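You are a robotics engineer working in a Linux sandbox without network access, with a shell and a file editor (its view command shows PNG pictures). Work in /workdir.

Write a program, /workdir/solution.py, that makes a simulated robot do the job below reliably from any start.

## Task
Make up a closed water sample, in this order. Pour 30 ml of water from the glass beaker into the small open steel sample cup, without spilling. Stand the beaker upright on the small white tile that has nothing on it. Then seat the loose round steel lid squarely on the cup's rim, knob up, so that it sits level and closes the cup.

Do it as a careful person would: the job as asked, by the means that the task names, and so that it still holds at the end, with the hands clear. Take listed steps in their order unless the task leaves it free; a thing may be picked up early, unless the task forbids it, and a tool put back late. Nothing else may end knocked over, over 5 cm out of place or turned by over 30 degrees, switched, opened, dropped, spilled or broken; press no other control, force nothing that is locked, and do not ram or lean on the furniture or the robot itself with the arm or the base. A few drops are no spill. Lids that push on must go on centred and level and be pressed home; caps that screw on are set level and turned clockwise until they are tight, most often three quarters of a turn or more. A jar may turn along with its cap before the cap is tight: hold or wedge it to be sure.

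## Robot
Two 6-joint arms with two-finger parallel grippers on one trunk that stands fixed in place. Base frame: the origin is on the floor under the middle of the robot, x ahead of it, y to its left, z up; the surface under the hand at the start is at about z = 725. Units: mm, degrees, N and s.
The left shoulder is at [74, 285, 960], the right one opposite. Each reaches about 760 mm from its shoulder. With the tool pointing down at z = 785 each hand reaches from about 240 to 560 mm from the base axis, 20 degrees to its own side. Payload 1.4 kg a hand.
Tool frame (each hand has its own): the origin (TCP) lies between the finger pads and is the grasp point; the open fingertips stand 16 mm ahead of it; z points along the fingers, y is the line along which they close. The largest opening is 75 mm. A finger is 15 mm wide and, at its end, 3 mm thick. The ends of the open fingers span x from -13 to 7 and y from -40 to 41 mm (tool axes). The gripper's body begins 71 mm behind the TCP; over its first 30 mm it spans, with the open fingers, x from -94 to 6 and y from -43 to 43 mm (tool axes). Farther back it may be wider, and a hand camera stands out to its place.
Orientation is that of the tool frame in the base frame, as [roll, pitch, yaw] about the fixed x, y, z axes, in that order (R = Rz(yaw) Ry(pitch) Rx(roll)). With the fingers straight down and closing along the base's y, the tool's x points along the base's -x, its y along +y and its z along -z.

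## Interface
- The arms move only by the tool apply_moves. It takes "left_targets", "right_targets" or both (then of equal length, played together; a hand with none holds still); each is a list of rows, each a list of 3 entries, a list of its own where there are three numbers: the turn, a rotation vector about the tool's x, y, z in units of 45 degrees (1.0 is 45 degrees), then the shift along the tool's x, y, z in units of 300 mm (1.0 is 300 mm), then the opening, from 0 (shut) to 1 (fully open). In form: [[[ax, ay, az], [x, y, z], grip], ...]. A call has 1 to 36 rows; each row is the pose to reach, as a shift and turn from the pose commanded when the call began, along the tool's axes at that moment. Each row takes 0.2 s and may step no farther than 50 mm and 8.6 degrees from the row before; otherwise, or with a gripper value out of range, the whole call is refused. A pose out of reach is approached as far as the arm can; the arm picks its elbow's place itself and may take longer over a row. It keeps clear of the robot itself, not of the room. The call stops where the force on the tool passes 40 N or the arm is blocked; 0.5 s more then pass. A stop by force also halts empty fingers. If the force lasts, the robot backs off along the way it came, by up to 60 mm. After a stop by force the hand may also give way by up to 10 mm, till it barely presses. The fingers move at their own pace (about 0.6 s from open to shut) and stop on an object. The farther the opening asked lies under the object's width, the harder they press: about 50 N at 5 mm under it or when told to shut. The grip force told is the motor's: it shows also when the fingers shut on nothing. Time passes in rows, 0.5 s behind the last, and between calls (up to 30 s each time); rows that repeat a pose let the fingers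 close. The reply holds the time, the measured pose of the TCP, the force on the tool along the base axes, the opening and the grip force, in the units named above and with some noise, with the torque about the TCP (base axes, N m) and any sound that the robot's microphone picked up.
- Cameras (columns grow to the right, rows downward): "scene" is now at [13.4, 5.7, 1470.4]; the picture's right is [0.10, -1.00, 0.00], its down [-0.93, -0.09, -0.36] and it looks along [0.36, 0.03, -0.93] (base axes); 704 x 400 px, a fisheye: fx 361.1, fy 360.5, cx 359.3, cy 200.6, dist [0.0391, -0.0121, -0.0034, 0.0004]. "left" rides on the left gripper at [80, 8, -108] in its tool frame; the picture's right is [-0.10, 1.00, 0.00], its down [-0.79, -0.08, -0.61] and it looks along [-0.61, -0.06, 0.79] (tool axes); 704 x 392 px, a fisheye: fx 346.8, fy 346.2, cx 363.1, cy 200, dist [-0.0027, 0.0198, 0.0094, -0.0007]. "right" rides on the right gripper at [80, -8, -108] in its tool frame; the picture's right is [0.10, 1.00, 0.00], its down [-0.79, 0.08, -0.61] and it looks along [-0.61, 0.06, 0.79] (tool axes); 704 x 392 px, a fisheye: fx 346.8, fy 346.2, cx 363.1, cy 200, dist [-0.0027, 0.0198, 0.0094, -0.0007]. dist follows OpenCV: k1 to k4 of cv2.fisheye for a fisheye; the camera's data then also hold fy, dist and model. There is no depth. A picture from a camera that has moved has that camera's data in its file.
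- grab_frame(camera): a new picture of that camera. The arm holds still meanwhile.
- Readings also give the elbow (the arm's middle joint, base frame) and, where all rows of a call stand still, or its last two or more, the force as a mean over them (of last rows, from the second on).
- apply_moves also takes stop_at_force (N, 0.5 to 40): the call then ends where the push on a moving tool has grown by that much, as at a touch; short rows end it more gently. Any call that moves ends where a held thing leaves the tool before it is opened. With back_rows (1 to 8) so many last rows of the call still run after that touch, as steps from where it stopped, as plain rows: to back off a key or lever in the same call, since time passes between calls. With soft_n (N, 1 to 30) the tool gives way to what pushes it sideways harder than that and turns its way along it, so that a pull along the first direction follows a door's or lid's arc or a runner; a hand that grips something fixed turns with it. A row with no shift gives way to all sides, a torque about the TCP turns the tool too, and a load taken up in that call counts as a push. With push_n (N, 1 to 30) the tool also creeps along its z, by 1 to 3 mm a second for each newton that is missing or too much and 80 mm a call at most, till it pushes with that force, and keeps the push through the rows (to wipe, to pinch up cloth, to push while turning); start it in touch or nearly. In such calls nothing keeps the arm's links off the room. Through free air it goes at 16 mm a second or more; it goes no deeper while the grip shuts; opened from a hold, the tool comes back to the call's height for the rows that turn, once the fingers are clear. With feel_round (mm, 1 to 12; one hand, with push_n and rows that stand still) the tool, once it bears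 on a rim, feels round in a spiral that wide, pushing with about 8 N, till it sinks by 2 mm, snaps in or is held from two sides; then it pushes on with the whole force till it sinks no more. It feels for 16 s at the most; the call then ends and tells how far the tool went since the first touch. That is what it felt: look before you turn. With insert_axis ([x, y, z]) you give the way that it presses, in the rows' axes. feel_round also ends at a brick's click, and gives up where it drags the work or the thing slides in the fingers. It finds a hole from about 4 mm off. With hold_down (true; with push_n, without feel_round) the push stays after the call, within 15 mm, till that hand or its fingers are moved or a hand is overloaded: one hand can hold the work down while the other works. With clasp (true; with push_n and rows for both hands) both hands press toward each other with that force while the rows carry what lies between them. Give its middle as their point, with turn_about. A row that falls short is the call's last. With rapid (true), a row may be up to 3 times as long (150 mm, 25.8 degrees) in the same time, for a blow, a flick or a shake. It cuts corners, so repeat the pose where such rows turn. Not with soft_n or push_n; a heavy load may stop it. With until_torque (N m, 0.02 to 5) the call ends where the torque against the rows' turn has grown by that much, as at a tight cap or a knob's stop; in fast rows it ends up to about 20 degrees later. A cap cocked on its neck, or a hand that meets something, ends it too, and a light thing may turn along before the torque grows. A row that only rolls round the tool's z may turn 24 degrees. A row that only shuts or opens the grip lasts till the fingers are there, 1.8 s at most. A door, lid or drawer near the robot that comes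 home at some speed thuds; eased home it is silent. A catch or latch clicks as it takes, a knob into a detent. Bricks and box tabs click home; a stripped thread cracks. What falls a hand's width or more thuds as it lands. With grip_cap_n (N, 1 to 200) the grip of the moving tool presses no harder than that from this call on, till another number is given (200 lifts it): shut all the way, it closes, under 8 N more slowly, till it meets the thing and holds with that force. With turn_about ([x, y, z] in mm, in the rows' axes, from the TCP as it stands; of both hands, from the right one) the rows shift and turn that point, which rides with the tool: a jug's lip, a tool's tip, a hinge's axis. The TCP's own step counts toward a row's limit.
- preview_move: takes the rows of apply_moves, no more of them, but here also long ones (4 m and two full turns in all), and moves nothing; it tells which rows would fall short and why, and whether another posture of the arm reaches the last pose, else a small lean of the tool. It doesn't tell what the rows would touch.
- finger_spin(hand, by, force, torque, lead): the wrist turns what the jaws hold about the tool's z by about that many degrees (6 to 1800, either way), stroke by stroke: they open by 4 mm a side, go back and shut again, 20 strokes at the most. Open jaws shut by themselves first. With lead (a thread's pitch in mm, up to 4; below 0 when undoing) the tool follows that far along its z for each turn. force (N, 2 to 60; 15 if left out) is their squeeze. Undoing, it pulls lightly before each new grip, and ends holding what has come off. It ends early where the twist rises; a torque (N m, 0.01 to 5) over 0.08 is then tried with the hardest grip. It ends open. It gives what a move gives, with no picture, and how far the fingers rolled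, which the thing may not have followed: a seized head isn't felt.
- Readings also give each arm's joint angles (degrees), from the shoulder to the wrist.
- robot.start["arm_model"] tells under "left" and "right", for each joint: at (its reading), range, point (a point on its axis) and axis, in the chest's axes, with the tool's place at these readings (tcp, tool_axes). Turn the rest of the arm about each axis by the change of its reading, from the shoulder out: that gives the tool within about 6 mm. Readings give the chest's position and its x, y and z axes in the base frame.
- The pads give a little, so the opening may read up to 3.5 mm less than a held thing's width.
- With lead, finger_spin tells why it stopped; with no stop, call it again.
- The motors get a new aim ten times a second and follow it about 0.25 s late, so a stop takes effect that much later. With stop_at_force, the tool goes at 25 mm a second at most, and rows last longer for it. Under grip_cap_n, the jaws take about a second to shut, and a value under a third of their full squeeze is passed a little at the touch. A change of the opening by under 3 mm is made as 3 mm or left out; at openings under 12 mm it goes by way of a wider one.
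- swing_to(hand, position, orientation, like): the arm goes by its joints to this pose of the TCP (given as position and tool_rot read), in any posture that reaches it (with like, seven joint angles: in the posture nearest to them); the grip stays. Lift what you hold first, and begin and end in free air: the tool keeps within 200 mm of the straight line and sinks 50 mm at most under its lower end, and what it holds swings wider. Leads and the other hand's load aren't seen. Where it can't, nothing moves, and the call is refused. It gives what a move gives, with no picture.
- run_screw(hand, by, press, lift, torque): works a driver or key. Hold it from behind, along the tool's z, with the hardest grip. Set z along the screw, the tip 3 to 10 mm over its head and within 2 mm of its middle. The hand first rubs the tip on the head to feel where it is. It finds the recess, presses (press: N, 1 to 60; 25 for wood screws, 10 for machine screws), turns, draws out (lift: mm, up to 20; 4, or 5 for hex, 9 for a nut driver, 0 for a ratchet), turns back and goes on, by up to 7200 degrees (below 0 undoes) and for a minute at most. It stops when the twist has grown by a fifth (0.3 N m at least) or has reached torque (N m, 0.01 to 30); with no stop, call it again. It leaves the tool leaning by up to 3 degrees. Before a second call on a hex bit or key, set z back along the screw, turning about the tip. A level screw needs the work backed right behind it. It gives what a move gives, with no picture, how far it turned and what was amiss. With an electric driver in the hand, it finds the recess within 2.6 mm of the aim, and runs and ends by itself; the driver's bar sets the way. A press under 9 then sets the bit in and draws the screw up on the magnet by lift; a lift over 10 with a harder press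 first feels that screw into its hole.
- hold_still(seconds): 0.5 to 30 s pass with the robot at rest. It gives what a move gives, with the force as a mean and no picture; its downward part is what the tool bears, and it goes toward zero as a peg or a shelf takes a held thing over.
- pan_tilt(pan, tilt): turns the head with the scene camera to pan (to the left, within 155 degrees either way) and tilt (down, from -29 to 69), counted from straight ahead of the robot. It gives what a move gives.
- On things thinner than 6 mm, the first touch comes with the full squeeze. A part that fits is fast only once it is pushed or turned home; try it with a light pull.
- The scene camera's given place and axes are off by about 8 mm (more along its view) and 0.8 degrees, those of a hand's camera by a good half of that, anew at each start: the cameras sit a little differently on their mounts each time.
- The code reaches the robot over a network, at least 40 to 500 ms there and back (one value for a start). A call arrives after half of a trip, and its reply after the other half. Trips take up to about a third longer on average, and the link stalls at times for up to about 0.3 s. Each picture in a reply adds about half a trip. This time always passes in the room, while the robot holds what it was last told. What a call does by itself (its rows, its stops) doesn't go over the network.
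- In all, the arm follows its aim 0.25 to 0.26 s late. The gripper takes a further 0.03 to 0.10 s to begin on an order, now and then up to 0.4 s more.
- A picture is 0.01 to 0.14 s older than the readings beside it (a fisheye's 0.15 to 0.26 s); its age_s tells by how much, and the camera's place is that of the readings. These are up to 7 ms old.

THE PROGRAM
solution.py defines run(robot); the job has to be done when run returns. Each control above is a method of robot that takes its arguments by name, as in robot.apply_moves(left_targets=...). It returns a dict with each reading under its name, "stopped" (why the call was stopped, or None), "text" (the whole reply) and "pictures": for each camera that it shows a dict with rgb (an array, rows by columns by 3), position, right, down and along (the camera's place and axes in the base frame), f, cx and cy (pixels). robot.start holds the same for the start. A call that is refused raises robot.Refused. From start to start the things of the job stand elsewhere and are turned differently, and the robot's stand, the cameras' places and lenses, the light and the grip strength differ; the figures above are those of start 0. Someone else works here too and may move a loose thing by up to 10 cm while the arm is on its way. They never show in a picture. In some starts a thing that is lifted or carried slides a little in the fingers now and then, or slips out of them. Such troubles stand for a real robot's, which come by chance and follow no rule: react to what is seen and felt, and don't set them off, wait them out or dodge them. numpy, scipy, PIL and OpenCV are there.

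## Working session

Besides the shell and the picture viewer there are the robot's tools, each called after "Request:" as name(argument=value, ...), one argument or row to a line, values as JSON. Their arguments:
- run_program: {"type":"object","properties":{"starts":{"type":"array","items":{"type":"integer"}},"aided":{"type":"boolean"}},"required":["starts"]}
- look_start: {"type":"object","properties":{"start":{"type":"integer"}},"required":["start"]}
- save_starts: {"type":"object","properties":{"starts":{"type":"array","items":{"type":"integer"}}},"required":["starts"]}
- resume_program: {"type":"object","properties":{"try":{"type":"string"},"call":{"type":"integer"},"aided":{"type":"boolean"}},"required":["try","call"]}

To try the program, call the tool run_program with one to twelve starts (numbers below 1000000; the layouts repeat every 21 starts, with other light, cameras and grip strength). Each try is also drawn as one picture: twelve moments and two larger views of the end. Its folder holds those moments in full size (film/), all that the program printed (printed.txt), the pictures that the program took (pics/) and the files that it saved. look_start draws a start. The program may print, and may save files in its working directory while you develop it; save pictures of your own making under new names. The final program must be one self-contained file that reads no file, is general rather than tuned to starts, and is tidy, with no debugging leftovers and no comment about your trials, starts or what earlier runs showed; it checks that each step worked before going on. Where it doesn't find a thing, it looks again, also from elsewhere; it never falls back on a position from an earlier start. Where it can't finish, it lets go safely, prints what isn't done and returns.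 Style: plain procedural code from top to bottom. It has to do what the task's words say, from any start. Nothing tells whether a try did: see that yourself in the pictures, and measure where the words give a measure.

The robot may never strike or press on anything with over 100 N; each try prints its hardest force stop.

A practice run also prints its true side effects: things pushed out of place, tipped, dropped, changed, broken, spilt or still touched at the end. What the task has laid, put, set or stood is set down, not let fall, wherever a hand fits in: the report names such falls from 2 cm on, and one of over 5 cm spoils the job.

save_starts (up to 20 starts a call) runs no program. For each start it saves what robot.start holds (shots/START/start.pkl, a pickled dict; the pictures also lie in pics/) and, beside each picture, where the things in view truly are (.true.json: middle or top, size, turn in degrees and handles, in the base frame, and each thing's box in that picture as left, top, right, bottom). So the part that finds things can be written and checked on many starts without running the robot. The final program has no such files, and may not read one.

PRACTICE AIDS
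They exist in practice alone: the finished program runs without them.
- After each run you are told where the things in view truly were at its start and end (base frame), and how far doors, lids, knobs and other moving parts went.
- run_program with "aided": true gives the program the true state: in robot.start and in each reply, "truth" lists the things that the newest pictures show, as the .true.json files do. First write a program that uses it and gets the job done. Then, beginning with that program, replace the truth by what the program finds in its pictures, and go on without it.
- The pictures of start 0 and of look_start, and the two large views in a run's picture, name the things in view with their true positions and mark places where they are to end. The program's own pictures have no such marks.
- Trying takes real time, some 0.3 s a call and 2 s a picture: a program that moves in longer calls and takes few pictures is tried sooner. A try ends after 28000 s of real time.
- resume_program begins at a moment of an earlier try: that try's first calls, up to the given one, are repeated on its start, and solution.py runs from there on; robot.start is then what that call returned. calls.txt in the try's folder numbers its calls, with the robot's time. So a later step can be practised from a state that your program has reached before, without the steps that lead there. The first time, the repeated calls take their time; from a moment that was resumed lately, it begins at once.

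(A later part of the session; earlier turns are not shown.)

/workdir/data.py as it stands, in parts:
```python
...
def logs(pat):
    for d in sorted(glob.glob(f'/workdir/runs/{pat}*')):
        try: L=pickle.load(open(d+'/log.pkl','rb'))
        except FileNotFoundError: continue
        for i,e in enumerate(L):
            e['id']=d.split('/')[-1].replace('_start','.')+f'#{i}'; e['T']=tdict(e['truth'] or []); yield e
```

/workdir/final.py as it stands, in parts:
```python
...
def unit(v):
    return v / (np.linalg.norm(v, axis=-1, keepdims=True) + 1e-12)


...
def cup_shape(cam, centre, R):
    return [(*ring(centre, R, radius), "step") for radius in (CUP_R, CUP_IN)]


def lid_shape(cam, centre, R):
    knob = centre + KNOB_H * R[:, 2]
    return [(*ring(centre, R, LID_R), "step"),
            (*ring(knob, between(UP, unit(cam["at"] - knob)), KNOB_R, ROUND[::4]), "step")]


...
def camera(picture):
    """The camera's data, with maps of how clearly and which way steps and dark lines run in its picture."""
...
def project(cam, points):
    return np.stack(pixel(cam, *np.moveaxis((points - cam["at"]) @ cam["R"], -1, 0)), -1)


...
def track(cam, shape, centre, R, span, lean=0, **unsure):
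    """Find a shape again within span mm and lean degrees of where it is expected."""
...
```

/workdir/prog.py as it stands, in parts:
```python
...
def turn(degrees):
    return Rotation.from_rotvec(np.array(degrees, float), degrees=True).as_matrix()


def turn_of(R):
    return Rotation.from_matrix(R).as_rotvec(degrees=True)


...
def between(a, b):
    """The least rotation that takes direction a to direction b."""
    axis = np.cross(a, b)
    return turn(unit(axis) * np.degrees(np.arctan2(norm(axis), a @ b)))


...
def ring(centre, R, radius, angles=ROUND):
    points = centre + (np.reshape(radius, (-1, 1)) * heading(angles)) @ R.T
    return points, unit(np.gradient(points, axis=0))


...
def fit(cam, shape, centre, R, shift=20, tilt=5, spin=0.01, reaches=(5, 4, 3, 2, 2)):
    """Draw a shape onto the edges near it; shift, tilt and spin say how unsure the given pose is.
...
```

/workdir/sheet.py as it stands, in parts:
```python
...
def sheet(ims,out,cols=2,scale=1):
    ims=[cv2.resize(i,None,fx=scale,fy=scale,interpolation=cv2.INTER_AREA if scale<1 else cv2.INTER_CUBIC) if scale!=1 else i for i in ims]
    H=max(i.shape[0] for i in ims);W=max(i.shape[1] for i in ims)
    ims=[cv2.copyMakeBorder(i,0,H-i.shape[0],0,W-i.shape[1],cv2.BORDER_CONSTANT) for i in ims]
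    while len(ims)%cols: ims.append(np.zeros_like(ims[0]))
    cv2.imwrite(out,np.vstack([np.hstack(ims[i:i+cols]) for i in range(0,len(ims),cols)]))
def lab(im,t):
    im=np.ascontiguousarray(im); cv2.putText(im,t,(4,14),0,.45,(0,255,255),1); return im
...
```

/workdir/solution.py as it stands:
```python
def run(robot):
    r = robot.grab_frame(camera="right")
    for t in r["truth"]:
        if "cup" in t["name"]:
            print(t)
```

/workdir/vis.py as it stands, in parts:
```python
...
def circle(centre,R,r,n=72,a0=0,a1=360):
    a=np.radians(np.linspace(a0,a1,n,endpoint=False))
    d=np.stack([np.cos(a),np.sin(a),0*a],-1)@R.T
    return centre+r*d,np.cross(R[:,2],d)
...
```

```bash
cd /workdir && cp final.py solution.py && cat > t_seat2.py <<'E'
import numpy as np, data,sys,pickle
import prog as P
np.set_printoptions(precision=1,suppress=True,linewidth=200)
seqs=[]
for pat in ('02[5-9]','03[0-4]'):
  cur=[];run=None
  for e in data.logs(pat):
    r=e['id'].split('#')[0]
    if r!=run: cur=[];run=r
    cur.append(e)
    if any(n[0]=='SEAT lean' for n in e['notes']) and 'lid' in e['T'] and 'cup' in e['T']:
        k=max(i for i,x in enumerate(cur) if any(n[0]=='find' and n[1]=='cup' for n in x['notes']))
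        seqs.append(cur[k-1:])
pickle.dump(seqs,open('/tmp/seatseq.pkl','wb'))
for s in seqs:
    if len(s)>7: continue
    e=s[-1]; T=e['T']
    d=np.array(T['lid']['centre'])-T['cup']['centre']-[0,0,30]
    n=[n for n in e['notes'] if n[0]=='SEAT lean'][0]
    al=np.array(e['pic']['along']); f=P.unit(al*[1,1,0]); side=np.cross(P.UP,f)
    low=np.array(n[5]) if len(n)>5 else np.zeros(3)
    cupn=[n for n in s[1]['notes'] if n[0]=='find'][0]
    lidn=[n for n in e['notes'] if n[0]=='  follow'][0]
    ax=lambda t: np.array([np.cross(t,P.UP)@f,np.cross(t,P.UP)@side])
    print(e['id'].ljust(12),'dz',d[2],'tilt',T['lid']['tilt'],'lean %.1f'%n[1],np.array([low@f,low@side])*n[1],'off',n[3],'cup',ax(cupn[3]),cupn[4],'lid',ax(lidn[3]),lidn[4],'elev %.0f'%np.degrees(np.arcsin(-al[2])),len(s))
E
python3 t_seat2.py
```

```text
027.1#92     dz 2.0 tilt 3 lean 3.1 [0. 0.] off [ 0.3 -0.3  4.3] cup [ 0.4 -0.9] 0.86 lid [0.9 2.1] 0.82 elev 26 7
027.1#106    dz 0.0 tilt 0 lean 0.3 [0. 0.] off [-1.   0.7  3.2] cup [ 0.2 -0.7] 0.84 lid [ 0. -1.] 0.87 elev 27 7
027.12#99    dz 2.0 tilt 3 lean 2.9 [0. 0.] off [-0.1 -1.7  3.3] cup [2.  0.9] 0.85 lid [3.7 3. ] 0.84 elev 27 7
027.12#113   dz 0.0 tilt 0 lean 0.4 [0. 0.] off [-0.3 -1.1  1.7] cup [2.1 0.9] 0.77 lid [1.6 0.6] 0.87 elev 30 7
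027.14#81    dz 0.0 tilt 0 lean 0.4 [0. 0.] off [-1.9 -0.5  2.1] cup [ 1.2 -2. ] 0.81 lid [ 0.7 -1.9] 0.89 elev 27 7
027.17#66    dz 2.0 tilt 4 lean 4.8 [0. 0.] off [3.4 4.6 6.4] cup [-3.7 -1.7] 0.72 lid [-8.  1.] 0.75 elev 22 7
027.17#80    dz 2.0 tilt 4 lean 3.9 [0. 0.] off [1.8 2.5 5.9] cup [-4.5 -1.3] 0.71 lid [-6.6  2.1] 0.81 elev 20 7
027.17#94    dz 2.0 tilt 4 lean 4.1 [0. 0.] off [1.8 3.3 4.9] cup [-3.6 -1.4] 0.72 lid [-7.8 -0. ] 0.81 elev 23 7
027.17#108   dz 2.0 tilt 4 lean 4.5 [0. 0.] off [2.7 4.6 5.1] cup [-3.7 -2. ] 0.69 lid [-8.1 -0. ] 0.81 elev 23 7
027.17#122   dz 2.0 tilt 4 lean 4.0 [0. 0.] off [1.5 2.2 4.6] cup [-3.9 -1.6] 0.75 lid [-6.4  1.9] 0.83 elev 22 7
027.20#69    dz 2.0 tilt 3 lean 3.5 [0. 0.] off [1.1 0.3 4.1] cup [-1.2  0.1] 0.82 lid [-2.5  3.5] 0.85 elev 25 7
027.20#83    dz 2.0 tilt 3 lean 4.1 [0. 0.] off [ 1.  -0.2  4.6] cup [-1.4  0.3] 0.80 lid [-2.6  4.2] 0.85 elev 24 7
027.20#97    dz 2.0 tilt 4 lean 4.5 [0. 0.] off [ 2.2 -0.5  5.6] cup [-1.   0.1] 0.81 lid [-2.4  4.5] 0.81 elev 25 7
027.20#111   dz 2.0 tilt 4 lean 4.4 [0. 0.] off [2.4 0.8 5.8] cup [-0.7  0.3] 0.81 lid [-5.2  1.5] 0.83 elev 26 7
027.20#125   dz 0.0 tilt 0 lean 0.6 [0. 0.] off [ 1.9 -0.6  2.6] cup [-1.   0.3] 0.81 lid [-1.5  0.8] 0.87 elev 24 7
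030.15#30    dz 2.0 tilt 4 lean 3.3 [-1.2 -3.1] off [0.7 0.8 5.6] cup [-2.9 -2.7] 0.73 lid [-4.1 -5.8] 0.89 elev 52 6
030.15#55    dz 2.0 tilt 4 lean 3.0 [-2.5 -1.5] off [1.2 1.7 5.7] cup [-3.3 -3.2] 0.74 lid [-5.9 -4.7] 0.89 elev 51 6
030.15#80    dz 2.0 tilt 5 lean 5.9 [ 2.  -5.6] off [1.1 0.1 5.5] cup [-6.1 -0.3] 0.92 lid [-4.1 -5.9] 0.89 elev 62 6
030.15#103   dz 2.0 tilt 5 lean 4.6 [ 0.7 -4.5] off [0.3 1.5 6.2] cup [-4.6 -1.5] 0.95 lid [-3.9 -6. ] 0.88 elev 63 6
030.15#126   dz 2.0 tilt 5 lean 7.3 [ 2.3 -6.9] off [0.6 1.7 5.2] cup [-6.   0.4] 0.94 lid [-3.6 -6.6] 0.91 elev 61 6
030.15#149   dz 2.0 tilt 4 lean 3.7 [ 0.6 -3.7] off [1.1 0.2 6.4] cup [-4.3 -1.7] 0.94 lid [-3.7 -5.4] 0.90 elev 63 6
030.15#172   dz 2.0 tilt 5 lean 6.0 [ 2.3 -5.6] off [ 1.  -0.2  5.7] cup [-6.  -0.2] 0.96 lid [-3.7 -5.8] 0.88 elev 61 6
030.17#18    dz 0.0 tilt 0 lean 0.7 [-0.4  0.5] off [1.8 0.7 2.8] cup [-3.8 -1.6] 0.83 lid [-4.3 -1. ] 0.87 elev 22 6
030.17#29    dz 2.0 tilt 3 lean 4.2 [-0.2  4.2] off [0.5 1.3 5. ] cup [-4.1 -1.5] 0.76 lid [-4.5  2.8] 0.83 elev 21 6
030.17#44    dz 0.0 tilt 0 lean 0.7 [-0.4  0.5] off [1.  2.3 3. ] cup [-3.8 -1.4] 0.74 lid [-4.4 -0.7] 0.87 elev 22 6
030.20#13    dz 0.0 tilt 0 lean 0.6 [-0.2  0.5] off [ 1.3 -0.8  2.2] cup [-1.2  0. ] 0.83 lid [-1.5  0.8] 0.85 elev 25 6
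030.20#24    dz 2.0 tilt 4 lean 3.6 [2.8 2.3] off [-0.5 -2.5  4.6] cup [-0.8  0.4] 0.82 lid [1.8 2.7] 0.80 elev 25 6
030.20#43    dz 1.0 tilt 3 lean 3.1 [3.  0.7] off [ 0.6 -0.6  3.8] cup [-1.1  0.1] 0.83 lid [1.8 1.1] 0.85 elev 25 6
030.20#58    dz 0.0 tilt 0 lean 0.6 [-0.5  0.4] off [1.  0.1 2.1] cup [-0.9  0.5] 0.84 lid [-1.5  0.8] 0.89 elev 26 6
030.9#15     dz 0.0 tilt 0 lean 0.2 [-0.1  0.2] off [1.4 1.6 2.2] cup [-1.  -2.1] 0.84 lid [-1.3 -1.8] 0.80 elev 24 6
030.9#26     dz 0.0 tilt 0 lean 0.4 [ 0.4 -0.1] off [-1.3  1.3  2.6] cup [-1.3 -1.9] 0.83 lid [-1. -2.] 0.85 elev 25 6
030.9#37     dz 0.0 tilt 0 lean 0.3 [ 0.1 -0.2] off [0.7 1.  2.5] cup [-1.1 -1.6] 0.83 lid [-1.2 -2. ] 0.83 elev 25 6
031.0#87     dz 0.0 tilt 0 lean 1.0 [1. 0.] off [2.9 1.8 2.2] cup [-7.  -1.2] 0.69 lid [-6.1 -1.1] 0.81 elev 18 6
031.10#68    dz 0.0 tilt 0 lean 0.2 [-0.2 -0.1] off [0.9 0.6 3.3] cup [-3.2  1.3] 0.81 lid [-3.4  1.1] 0.89 elev 22 6
031.13#71    dz 0.0 tilt 0 lean 0.4 [-0.3 -0.3] off [1.1 0.4 2.1] cup [-1.6 -0.1] 0.75 lid [-2.  -0.3] 0.91 elev 24 6
031.18#62    dz 2.0 tilt 4 lean 4.0 [ 3.8 -1.3] off [-0.8 -1.5  2.9] cup [1.5 1.1] 0.84 lid [ 5.  -0.2] 0.84 elev 26 6
031.19#63    dz 2.0 tilt 4 lean 3.3 [ 2.1 -2.6] off [-1.1 -0.4  3.9] cup [-0.4 -0.6] 0.76 lid [ 1.6 -3.5] 0.85 elev 24 6
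031.4#54     dz 0.0 tilt 0 lean 0.5 [-0.3  0.3] off [-0.4  2.1  2.6] cup [-1.6 -2.8] 0.77 lid [-2.2 -2.5] 0.86 elev 23 6
031.6#79     dz 0.0 tilt 0 lean 0.2 [0.2 0.2] off [1.6 1.  2.8] cup [-3.6  0.8] 0.81 lid [-3.5  0.9] 0.87 elev 22 6
031.7#87     dz 0.0 tilt 0 lean 0.4 [0.1 0.4] off [-1.7 -1.1  2.7] cup [ 1.8 -0.9] 0.81 lid [ 1.7 -0.6] 0.92 elev 28 6
032.23#59    dz 0.0 tilt 0 lean 0.5 [ 0.5 -0.1] off [0.8 0.6 2.6] cup [-2.7 -2.2] 0.77 lid [-2.3 -2.3] 0.86 elev 23 6
032.24#72    dz 2.0 tilt 3 lean 3.0 [1.6 2.5] off [3.  0.3 3.4] cup [-4.2  2.4] 0.83 lid [-2.6  4.7] 0.87 elev 21 6
032.26#68    dz 1.0 tilt 3 lean 4.1 [-3.6  1.9] off [1.7 2.1 4.3] cup [-3.3 -1.3] 0.71 lid [-7.1  0.7] 0.88 elev 22 6
032.27#64    dz 2.0 tilt 4 lean 5.3 [-3.9 -3.6] off [2.7 2.6 9.4] cup [-3.2  3. ] 0.66 lid [-7.1 -0.7] 0.82 elev 43 6
032.27#92    dz 0.0 tilt 0 lean 0.3 [-0.2  0.3] off [1.6 0.7 2.1] cup [-3.2  0.6] 0.63 lid [-3.6  0.9] 0.88 elev 22 6
032.29#62    dz 2.0 tilt 4 lean 3.8 [-3.8  0.2] off [2.2 0.6 7.7] cup [0.2 0.1] 0.71 lid [-3.8  0.1] 0.78 elev 26 6
032.30#85    dz 2.0 tilt 3 lean 4.0 [ 4.  -0.7] off [-1.   1.9  4.1] cup [-1.4 -2.1] 0.78 lid [ 2.3 -2.7] 0.77 elev 24 6
032.32#71    dz 2.0 tilt 3 lean 3.2 [2.  2.5] off [ 0.9 -1.4  4.6] cup [-0.6  0.8] 0.87 lid [1.2 3.4] 0.84 elev 25 6
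032.36#74    dz 0.0 tilt 0 lean 0.9 [0.9 0.1] off [-2.3  2.6  1.3] cup [-3.7 -5.5] 0.88 lid [-2.7 -5.4] 0.84 elev 10 6
032.37#72    dz 0.0 tilt 0 lean 0.3 [0.  0.3] off [-0.7 -0.4  2.9] cup [-0.1 -1.6] 0.85 lid [-0.2 -1.2] 0.90 elev 25 6
032.38#63    dz 2.0 tilt 3 lean 3.6 [-2.7  2.5] off [1.  2.  4.9] cup [-3.7 -1.2] 0.76 lid [-6.6  1.5] 0.85 elev 22 6
033.25#66    dz 0.0 tilt 0 lean 0.5 [-0.5  0.2] off [0.  2.  2.3] cup [-1.6 -2.5] 0.67 lid [-2.2 -2.6] 0.86 elev 24 6
033.28#69    dz 0.0 tilt 0 lean 0.5 [-0.5 -0. ] off [-1.4 -1.3  2.1] cup [2.8 0.1] 0.77 lid [ 2.1 -0.2] 0.87 elev 27 6
033.31#70    dz 0.0 tilt 0 lean 0.0 [-0.  0.] off [1.5 0.3 2.7] cup [-3.4  1.3] 0.83 lid [-3.5  1.3] 0.89 elev 22 6
033.33#91    dz 0.0 tilt 0 lean 0.1 [-0.1 -0.1] off [-0.  -0.9  2.6] cup [1.1 0.7] 0.82 lid [0.9 0.5] 0.89 elev 27 6
033.34#74    dz 0.0 tilt 0 lean 0.4 [-0.1  0.4] off [ 0.5 -0.1  2.9] cup [-2.1 -0.8] 0.73 lid [-2.3 -0.5] 0.89 elev 23 6
033.35#92    dz 0.0 tilt 0 lean 0.4 [0.2 0.4] off [-1.3  0.5  1.7] cup [ 0.4 -1.9] 0.81 lid [ 0.6 -1.8] 0.91 elev 25 6
033.39#63    dz 1.0 tilt 3 lean 3.5 [3.3 1.3] off [-1.3 -1.9  4.1] cup [1.8 1.6] 0.79 lid [4.9 2.8] 0.80 elev 26 6
034.12#93    dz 0.0 tilt 0 lean 0.5 [-0.5 -0. ] off [-0.8 -0.6  1.9] cup [2.1 0.9] 0.78 lid [1.5 0.7] 0.87 elev 27 6
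034.14#79    dz 0.0 tilt 0 lean 0.5 [-0.3  0.4] off [-1.4  0.4  2. ] cup [ 1.  -2.5] 0.80 lid [ 0.6 -2. ] 0.88 elev 25 6
034.15#111   dz 2.0 tilt 4 lean 3.4 [-2.6 -2.2] off [0.3 3.6 6.4] cup [-3.9 -2.5] 0.72 lid [-6.5 -4.8] 0.93 elev 42 6
034.19#93    dz 0.0 tilt 0 lean 0.4 [-0.4 -0.1] off [-0.1  0.5  2.2] cup [-0.4 -0.7] 0.77 lid [-1. -1.] 0.88 elev 25 6
034.25#58    dz 0.0 tilt 0 lean 0.6 [-0.6 -0.3] off [-0.6  3.7  2. ] cup [-1.7 -2.2] 0.70 lid [-2.4 -2.8] 0.85 elev 24 6
034.27#65    dz 0.0 tilt 0 lean 0.3 [0.  0.3] off [ 0.9 -0.1  2.1] cup [-3.4  0.5] 0.81 lid [-3.8  0.8] 0.90 elev 22 6
034.30#70    dz 0.0 tilt 0 lean 0.6 [ 0.4 -0.5] off [-0.3  1.2  2.6] cup [-1.3 -1.7] 0.79 lid [-1.1 -2.1] 0.82 elev 24 6
034.35#73    dz 0.0 tilt 0 lean 0.9 [-0.8  0.4] off [-0.5  0.7  2.2] cup [ 1.5 -2.1] 0.78 lid [ 0.6 -1.9] 0.91 elev 26 6
034.36#80    dz 0.0 tilt 0 lean 1.6 [1.5 0.4] off [-1.   1.9  1.8] cup [-3.8 -3.9] 0.61 lid [-2.3 -3.5] 0.92 elev 41 6
034.8#60     dz 2.0 tilt 4 lean 3.6 [3.5 0.2] off [-0.8 -0.1  2.1] cup [-0.3 -0.2] 0.77 lid [3.  0.1] 0.82 elev 26 6
```

```bash
cd /workdir && cat > t_42.py <<'E'
import sys,glob,json,cv2,numpy as np,os
import final as P
from sheet import sheet,lab
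np.set_printoptions(precision=2,suppress=True)
def load(n):
    f=f'runs/035_start42/pics/{n}_right.png'
    j=json.load(open(f[:-4]+'.json')); j['rgb']=cv2.imread(f)[:,:,::-1].copy(); return j
ims=[]
def show(pic,cam,curves,t):
    uv=np.concatenate([P.project(cam,c[0]) for c in curves]); u,v=uv.mean(0).astype(int)
    im=cv2.copyMakeBorder(pic['rgb'][:,:,::-1],100,100,100,100,0)[v+100-70:v+100+70,u+100-85:u+100+85]
    im=(255*(im/255.)**0.7).astype(np.uint8); S=4
    im=cv2.resize(im,None,fx=S,fy=S,interpolation=cv2.INTER_CUBIC)
    for p in uv: cv2.circle(im,tuple(np.int32(np.round((p-[u-85,v-70]+.5)*S))),1,(0,0,255),-1)
    ims.append(lab(im,t))
for n in (263,264,268,272):
    pic=load(n); cam=P.camera(pic)
    al=cam['R'][:,2]; f=P.unit(al*[1,1,0]); side=np.cross(P.UP,f)
    c,R,q=P.track(cam,P.cup_shape,np.array([375,-151,766.]),P.LEVEL,30,5)
    c,R,q=P.track(cam,P.cup_shape,c,R,3,0)
    print(n,'cup',c,np.array([R[:,2]@f,R[:,2]@side])*57.3,q,cam['at'])
    show(pic,cam,P.cup_shape(cam,c,R),str(n))
pic=load(278); cam=P.camera(pic)
c,R,q=P.track(cam,P.lid_shape,c,P.LEVEL,12,5)
print('lid',c,np.array([R[:,2]@f,R[:,2]@side])*57.3,q,cam['at'])
show(pic,cam,P.lid_shape(cam,c,R),'278')
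sheet(ims,'view/s.png',3)
E
python3 t_42.py
```

```text
263 cup [ 379.01 -134.5   774.  ] [-6.04 -2.21] 0.6932474183078629 [ 272.3 -205.7  923.1]
264 cup [ 379.47 -134.67  773.41] [-6.28 -1.7 ] 0.7127782388678503 [ 272.2 -205.6  923.1]
268 cup [ 377.12 -135.7   776.75] [-6.6  -1.86] 0.5343025712400801 [ 257.5 -204.8  883.8]
272 cup [ 368.44 -141.09  797.02] [-6.08 -1.83] 0.42043392524285284 [ 254.8 -205.5  865.1]
lid [ 377.7  -136.    780.63] [-7.79 -0.57] 0.8516178340208207 [ 253.7 -206.6  892.1]
```

View /workdir/view/s.png

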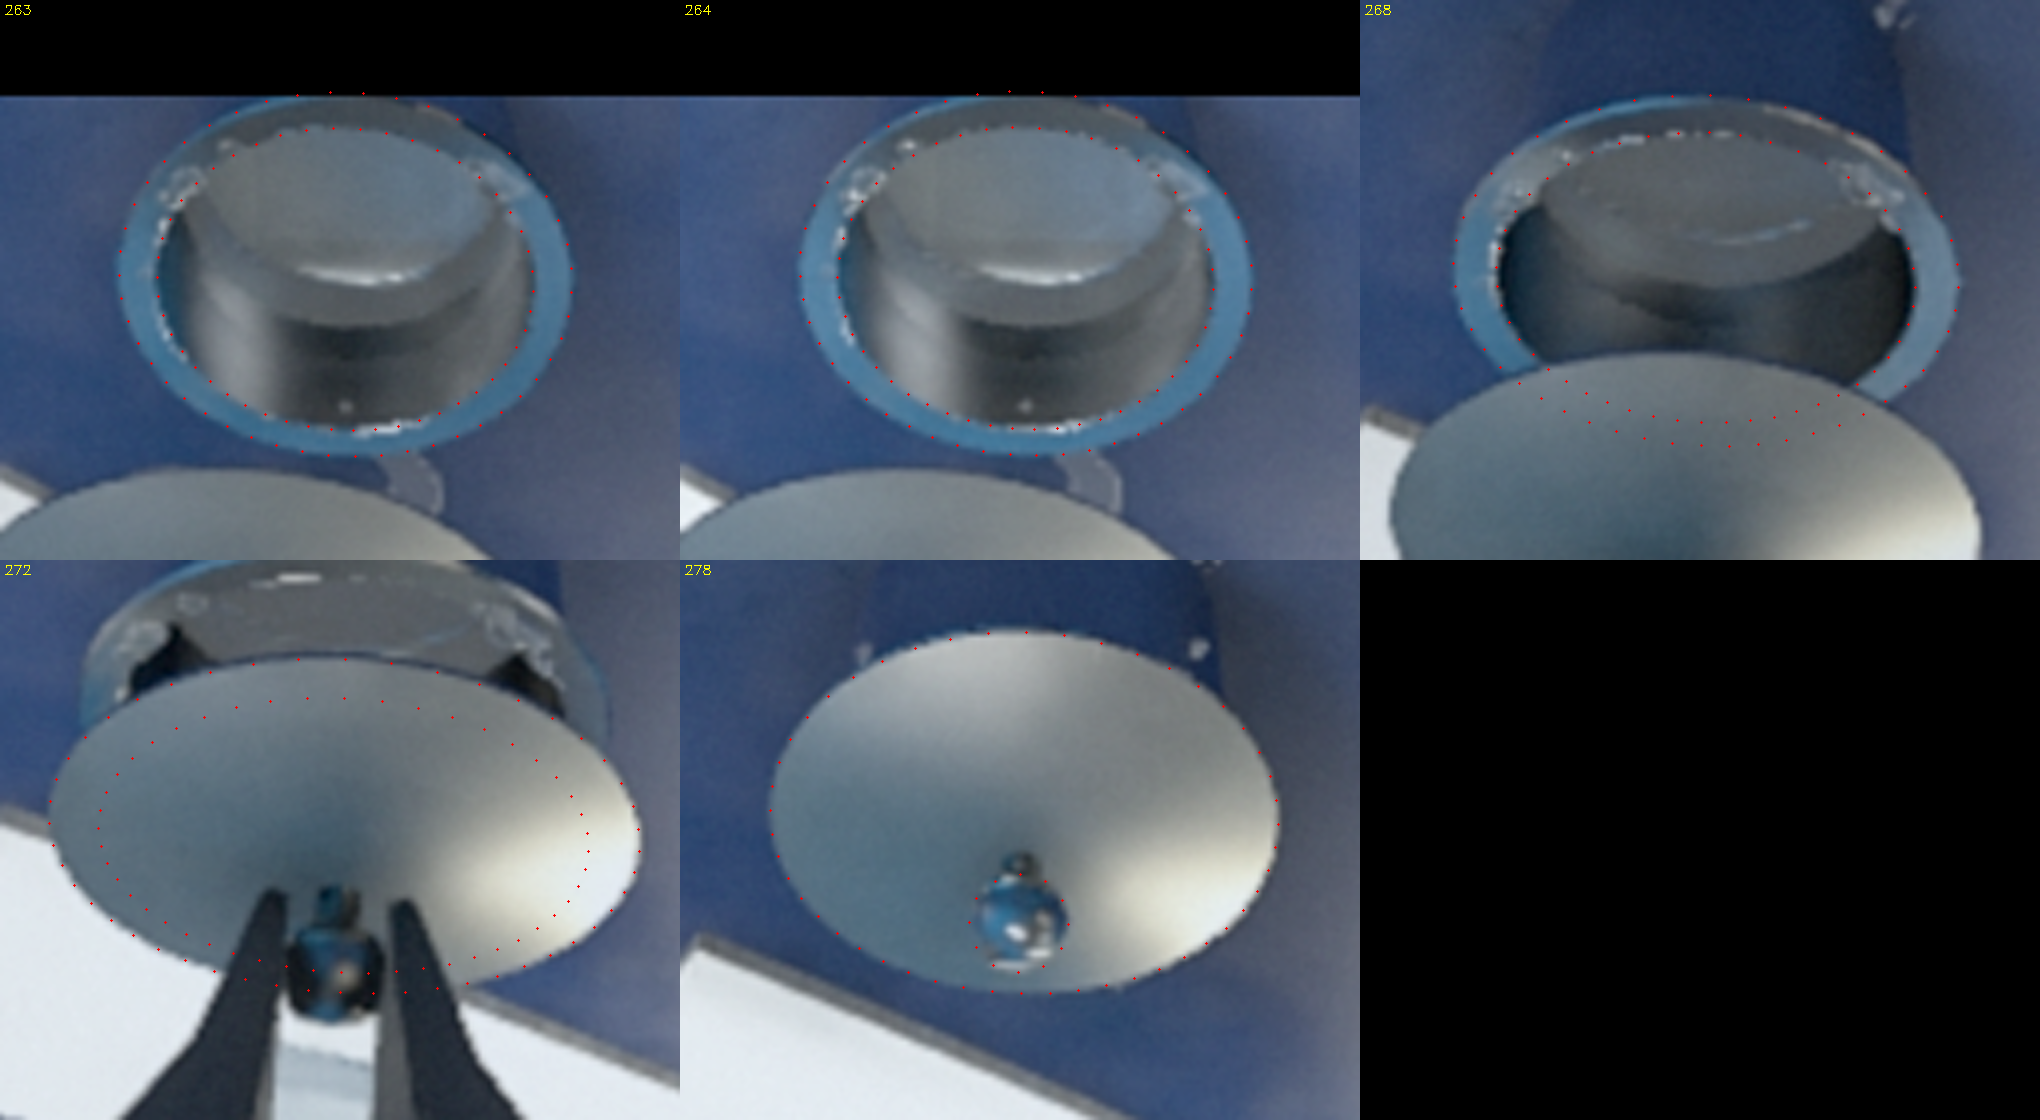

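```bash
cd /workdir && cat > t_seat3.py <<'E'
import numpy as np, pickle
import prog as P
np.set_printoptions(precision=1,suppress=True,linewidth=200)
seqs=pickle.load(open('/tmp/seatseq.pkl','rb'))
def cam_of(e):
    cam=P.camera(e['pic'])
    T=P.Rotation.from_euler('xyz',e['r']['right_tool_rot'],degrees=True).as_matrix()
    cam['at']=cam['at']-T@e['arm']['right']['mount']; return cam
out=[]
for s in seqs:
    e=s[-1]; T=e['T']
    if T['lid']['tilt']!=0: continue
    al=np.array(e['pic']['along']); f=P.unit(al*[1,1,0]); side=np.cross(P.UP,f)
    cupn=[n for n in s[1]['notes'] if n[0]=='find'][0]
    lidn=[n for n in e['notes'] if n[0]=='  follow'][0]
    ax=lambda t: np.array([np.cross(t,P.UP)@f,np.cross(t,P.UP)@side])
    cam=cam_of(s[1]); R=P.turn(cupn[3])
    uv=P.project(cam,P.ring(cupn[2],R,P.CUP_R)[0])
    held=[n for n in s[0]['notes'] if n[0]=='  follow']
    lv=P.project(cam,P.ring(held[0][2],P.turn(held[0][3]),P.LID_R)[0])[:,1].min() if held else 0
    one=[]
    for rad in (P.CUP_R,P.CUP_IN):
        c,R2,q=P.fit(cam,lambda cam,c,R:[(*P.ring(c,R,rad),'step')],cupn[2],R,reaches=(2,2,2))
        one.append(ax(lidn[3])-ax(P.turn_of(P.between(P.UP,R2[:,2]))))
    out.append((uv[:,1].min(),e['id'].ljust(12),'top %.0f bottom %.0f lidtop %.0f'%(uv[:,1].min(),uv[:,1].max(),lv),'err',ax(lidn[3])-ax(cupn[3]),'outer',one[0],'inner',one[1],'cup',ax(cupn[3]),len(s)))
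for o in sorted(out,key=lambda o:o[0]): print(*o[1:])
E
python3 t_seat3.py
```

```text
032.27#92    top -31 bottom 66 lidtop 95 err [-0.4  0.2] outer [0.5 0.7] inner [-1.8 -1. ] cup [-3.2  0.6] 6
032.36#74    top -30 bottom 58 lidtop 96 err [1.  0.1] outer [0.8 0.2] inner [-0.2  0.3] cup [-3.7 -5.5] 6
034.30#70    top -23 bottom 65 lidtop 77 err [ 0.2 -0.3] outer [-1.2 -0. ] inner [-0.5 -0.8] cup [-1.3 -1.7] 6
031.4#54     top -20 bottom 68 lidtop 93 err [-0.6  0.2] outer [-0.6  0.8] inner [-2. -0.] cup [-1.6 -2.8] 6
033.28#69    top -18 bottom 62 lidtop 90 err [-0.7 -0.4] outer [-0.2 -0.1] inner [-2.5 -0.7] cup [2.8 0.1] 6
034.35#73    top -17 bottom 68 lidtop 103 err [-0.9  0.2] outer [-0.2  0.5] inner [-2.3 -0.3] cup [ 1.5 -2.1] 6
034.25#58    top -17 bottom 72 lidtop 99 err [-0.7 -0.6] outer [-1.1  0.1] inner [-1.9 -0.8] cup [-1.7 -2.2] 6
033.25#66    top -17 bottom 72 lidtop 96 err [-0.6 -0.1] outer [-0.5  0.3] inner [-2.5  0.8] cup [-1.6 -2.5] 6
031.18#67    top -15 bottom 62 lidtop 98 err [ 0.2 -0.3] outer [-0.   0.3] inner [-0.4 -0.3] cup [1.5 1.2] 11
031.19#68    top -15 bottom 71 lidtop 97 err [-0.4 -0.3] outer [-0.1  0.6] inner [-1.6 -0.5] cup [-0.4 -0.6] 11
033.35#92    top -15 bottom 72 lidtop 101 err [0.2 0.1] outer [0.  0.7] inner [-1.2 -0.4] cup [ 0.4 -1.9] 6
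031.7#87     top -15 bottom 70 lidtop 110 err [-0.1  0.3] outer [-0.3 -0. ] inner [-1.3 -0.2] cup [ 1.8 -0.9] 6
030.20#32    top -15 bottom 77 lidtop 104 err [-0.7  0.5] outer [-0.1  1. ] inner [-1.7  0.3] cup [-0.8  0.4] 14
032.30#90    top -11 bottom 75 lidtop 88 err [ 0.6 -0.2] outer [0.  0.2] inner [-0.1 -0.4] cup [-1.4 -2.1] 11
030.17#44    top -11 bottom 81 lidtop 92 err [-0.5  0.7] outer [-0.4  1.4] inner [-1.8  0.5] cup [-3.8 -1.4] 6
034.12#93    top -10 bottom 68 lidtop 88 err [-0.6 -0.3] outer [-0.6  0.1] inner [-1.1 -0.3] cup [2.1 0.9] 6
032.29#67    top -10 bottom 73 lidtop 97 err [-0.  -0.2] outer [-0.1  0.3] inner [-1.3 -0.2] cup [0.2 0.1] 11
031.6#79     top -10 bottom 76 lidtop 98 err [0.  0.1] outer [0.3 0.8] inner [-1.3 -0.1] cup [-3.6  0.8] 6
030.20#13    top -10 bottom 81 lidtop 107 err [-0.3  0.8] outer [-0.3  1.3] inner [-1.3  0.4] cup [-1.2  0. ] 6
030.20#58    top -9 bottom 82 lidtop 102 err [-0.6  0.3] outer [-0.3  0.7] inner [-1.5  0.2] cup [-0.9  0.5] 6
032.37#72    top -9 bottom 77 lidtop 94 err [-0.2  0.4] outer [-0.2  0.6] inner [-0.9  0.1] cup [-0.1 -1.6] 6
033.39#68    top -7 bottom 70 lidtop 105 err [ 0.5 -0.4] outer [ 0.1 -0.1] inner [-0.2 -0.5] cup [1.8 1.6] 11
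027.20#125   top -7 bottom 82 lidtop 102 err [-0.6  0.5] outer [-0.5  0.7] inner [-1.4  0.4] cup [-1.   0.3] 7
034.8#65     top -7 bottom 73 lidtop 93 err [ 0.1 -0.3] outer [-0.2  0.6] inner [-0.6 -0.8] cup [-0.3 -0.2] 11
031.0#87     top -7 bottom 88 lidtop 105 err [0.8 0. ] outer [0.7 0.4] inner [-0.4 -0.6] cup [-7.  -1.2] 6
027.12#113   top -6 bottom 76 lidtop 95 err [-0.5 -0.4] outer [-0.7  0.1] inner [-1.4 -0.7] cup [2.1 0.9] 7
034.27#65    top -5 bottom 84 lidtop 96 err [-0.3  0.3] outer [-0.3  0.7] inner [-1.3  0.1] cup [-3.4  0.5] 6
032.38#68    top -5 bottom 84 lidtop 98 err [-0.4  0.8] outer [-0.2  1.3] inner [-1.   0.5] cup [-3.7 -1.1] 11
030.9#37     top -5 bottom 80 lidtop 104 err [-0.  -0.4] outer [ 0.5 -0.3] inner [-0.6 -0.6] cup [-1.1 -1.6] 6
030.9#26     top -5 bottom 78 lidtop 104 err [ 0.3 -0.1] outer [0.2 0.3] inner [ 0.  -0.4] cup [-1.3 -1.9] 6
034.19#93    top -5 bottom 81 lidtop 98 err [-0.6 -0.3] outer [-0.7  0.2] inner [-1.2 -0.6] cup [-0.4 -0.7] 6
034.14#79    top -4 bottom 77 lidtop 113 err [-0.4  0.4] outer [-0.3  0.7] inner [-1.1  0.1] cup [ 1.  -2.5] 6
033.33#91    top -3 bottom 77 lidtop 107 err [-0.2 -0.2] outer [-0.4  0.3] inner [-0.9 -0.5] cup [1.1 0.7] 6
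031.13#71    top -3 bottom 79 lidtop 94 err [-0.4 -0.2] outer [-0.5  0.4] inner [-1.1 -0.6] cup [-1.6 -0.1] 6
033.34#74    top -2 bottom 85 lidtop 102 err [-0.2  0.3] outer [-0.4  0.7] inner [-1.   0.4] cup [-2.1 -0.8] 6
032.26#73    top -1 bottom 87 lidtop 94 err [-1.3  0.8] outer [-0.9  1.1] inner [-1.8  0.2] cup [-3.3 -1.4] 11
033.31#70    top -0 bottom 88 lidtop 87 err [-0.1  0. ] outer [-0.4  0.3] inner [-0.5 -0.5] cup [-3.4  1.3] 6
027.1#106    top 0 bottom 83 lidtop 114 err [-0.2 -0.3] outer [0.3 0. ] inner [-1.2 -0.4] cup [ 0.2 -0.7] 7
027.14#81    top 3 bottom 82 lidtop 113 err [-0.5  0.1] outer [-0.6  0.4] inner [-0.8 -0.1] cup [ 1.2 -2. ] 7
030.17#33    top 4 bottom 92 lidtop 96 err [-0.5  0.7] outer [-0.4  1.3] inner [-1.7  0.4] cup [-4.1 -1.5] 10
032.23#59    top 5 bottom 93 lidtop 124 err [ 0.3 -0.1] outer [0.3 0.4] inner [-0.6 -0.2] cup [-2.7 -2.2] 6
032.32#76    top 5 bottom 86 lidtop 97 err [-0.6  0.4] outer [-0.5  0.5] inner [-0.8  0.3] cup [-0.6  0.8] 11
030.9#15     top 6 bottom 85 lidtop 102 err [-0.3  0.3] outer [0.1 0.4] inner [-0.8  0.1] cup [-1.  -2.1] 6
030.17#18    top 6 bottom 91 lidtop 96 err [-0.5  0.7] outer [-0.3  1.1] inner [-1.4  0.1] cup [-3.8 -1.6] 6
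031.10#68    top 8 bottom 91 lidtop 93 err [-0.3 -0.2] outer [-0.7  0.4] inner [-0.7 -0.7] cup [-3.2  1.3] 6
032.24#77    top 19 bottom 100 lidtop 103 err [-0.4 -0.3] outer [-0.2 -0. ] inner [-1.  -0.5] cup [-4.1  2.4] 11
030.15#59    top 29 bottom 129 lidtop 92 err [0.4 0.3] outer [-0.2  0.3] inner [-0.9 -0.9] cup [-3.3 -3.2] 10
034.15#116   top 31 bottom 128 lidtop 93 err [ 1.  -1.1] outer [0.5 0.3] inner [-0.1  0.1] cup [-3.9 -2.5] 11
032.27#69    top 32 bottom 124 lidtop 86 err [-0.3 -3.6] outer [-1.6 -1.9] inner [ 1.2 -4.8] cup [-3.3  2.9] 11
032.27#74    top 32 bottom 124 lidtop 86 err [-0.5 -3.6] outer [-1.8 -1.8] inner [ 1.  -4.7] cup [-3.3  2.9] 16
032.27#79    top 32 bottom 124 lidtop 86 err [-0.1 -2.9] outer [-1.4 -1.1] inner [ 1.4 -4. ] cup [-3.3  2.9] 21
030.15#34    top 32 bottom 132 lidtop 95 err [0.2 0.2] outer [1.6 0.3] inner [0.1 0.5] cup [-2.9 -2.7] 10
034.36#80    top 33 bottom 123 lidtop 87 err [1.6 0.4] outer [1.4 1.2] inner [ 1.1 -0.5] cup [-3.8 -3.9] 6
```

```bash
cd /workdir && cat > t_st2.py <<'E'
import numpy as np, data, cv2
import prog as P
from sheet import sheet,lab
ims=[];last=None
for pat in ('032','033','034'):
  for e in data.logs(pat):
    if e['tag']=='sight' and e['view'].get('kind')=='tile':
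        r=e['id'].split('#')[0]
        if r!=last:
            ims.append(lab(cv2.resize(np.ascontiguousarray(e['pic']['rgb'][:,:,::-1][:,280:]),None,fx=.62,fy=.62,interpolation=cv2.INTER_AREA),e['id'])); last=r
sheet(ims[:28],'view/s.png',7)
E
python3 t_st2.py
```

```text
(no output)
```

View /workdir/view/s.png

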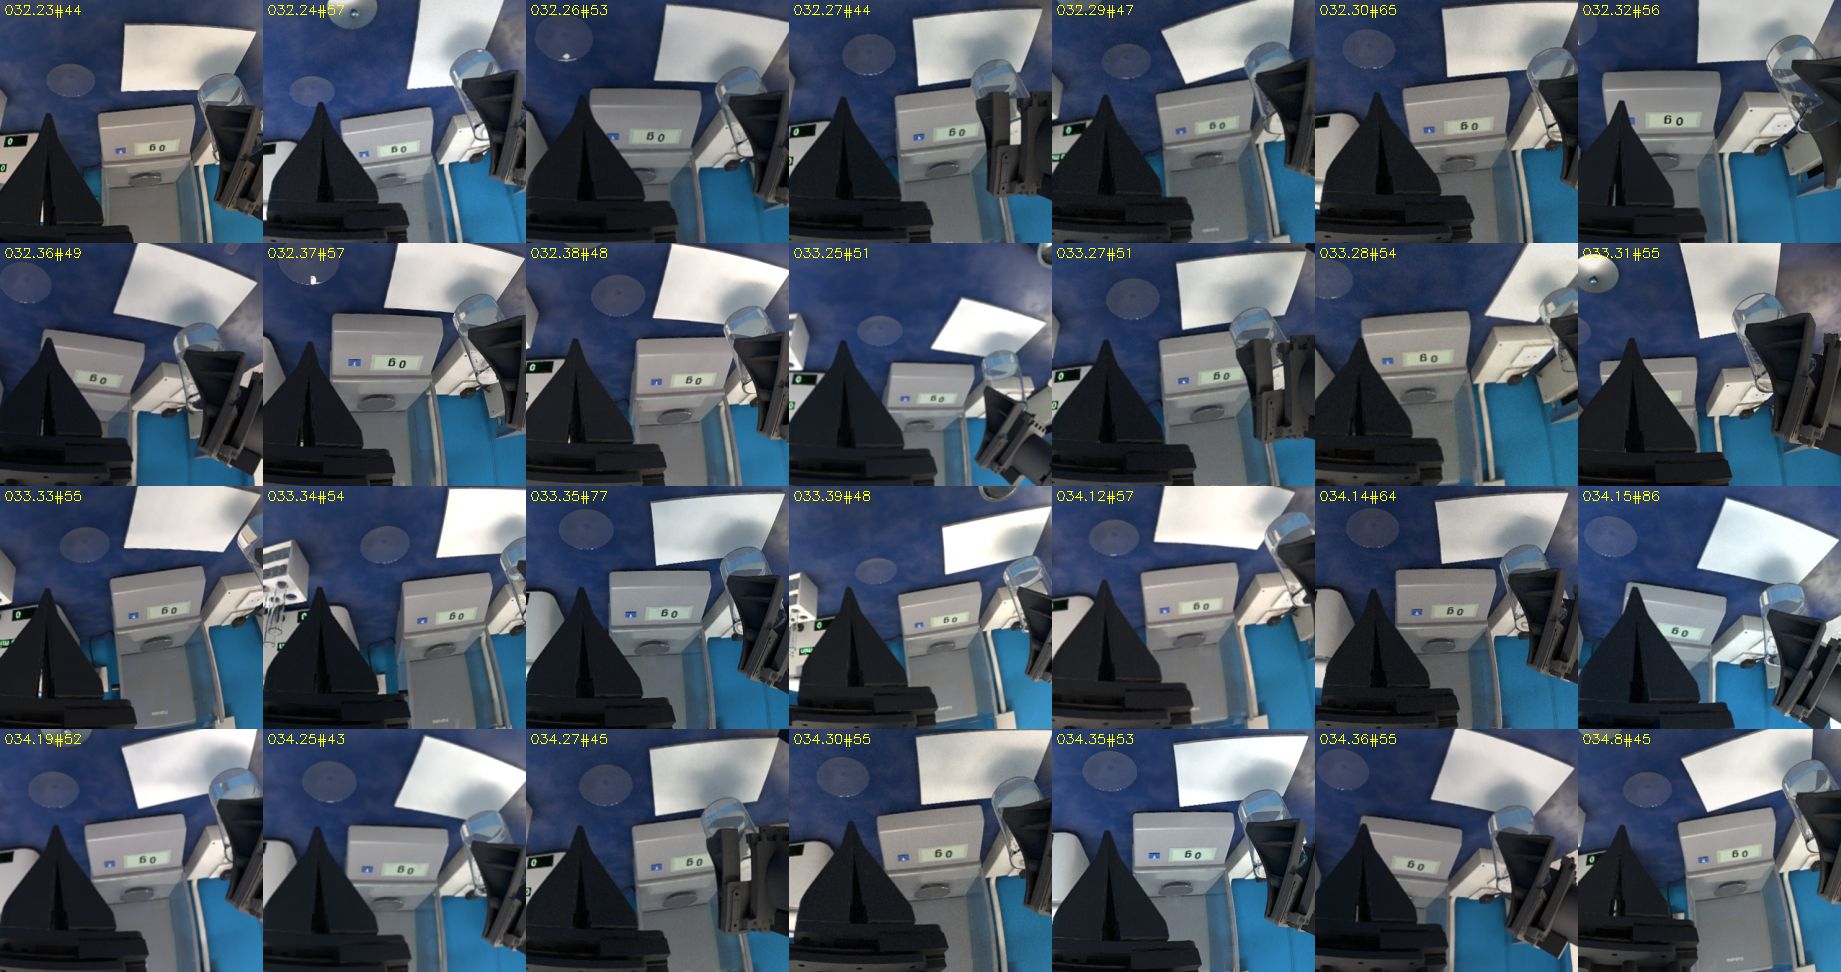

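```bash
cd /workdir && cat ed.py && grep -n "hover\|look_down\|watch(" prog.py && sed -n '/^def knob_pose/,/^# -* the job/p' prog.py | grep -n DEV
```

```text
import sys
def sub(a,b,n=1):
    s=open('/workdir/prog.py').read()
    assert s.count(a)>=1,('missing',a[:60])
    assert n==0 or s.count(a)==n,('count',s.count(a),a[:60])
    open('/workdir/prog.py','w').write(s.replace(a,b))
def func(name,new):
    import re
    s=open('/workdir/prog.py').read()
    m=re.search(r'^def '+name+r'\(.*?(?=^\n\n(?:def |# ---|class )|\Z)',s,re.S|re.M)
    assert m,name
    open('/workdir/prog.py','w').write(s[:m.start()]+new.strip('\n')+'\n'+s[m.end():])
584:def hover(hand, side):
596:def look_down(hand):
601:        hover(hand, side)
608:def watch(kind, point, sides, distance):
720:    centre, R = look_down("left")
724:            hover("left", side)
919:        view = watch("cup", PLACE["cup"], toward + np.array([50, 62, 38, 75, 25]), 230)
983:    view = watch("tile", PLACE["tile"] + 30 * (UP + heading(ways[0])), ways, 330)
1033:    centre, R = look_down("right")
32:    note('knob', toward, pitch)  #DEV
66:    look("right")  #DEV
85:    note('nudge', low, travel, Rotation.from_matrix(T).as_euler('xyz', degrees=True))  #DEV
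92:    look("right")  #DEV
94:    look("right")  #DEV
110:        note('SEAT lean', norm(lean), 'off', (centre - cup) @ upright, 'low', low)  #DEV
```

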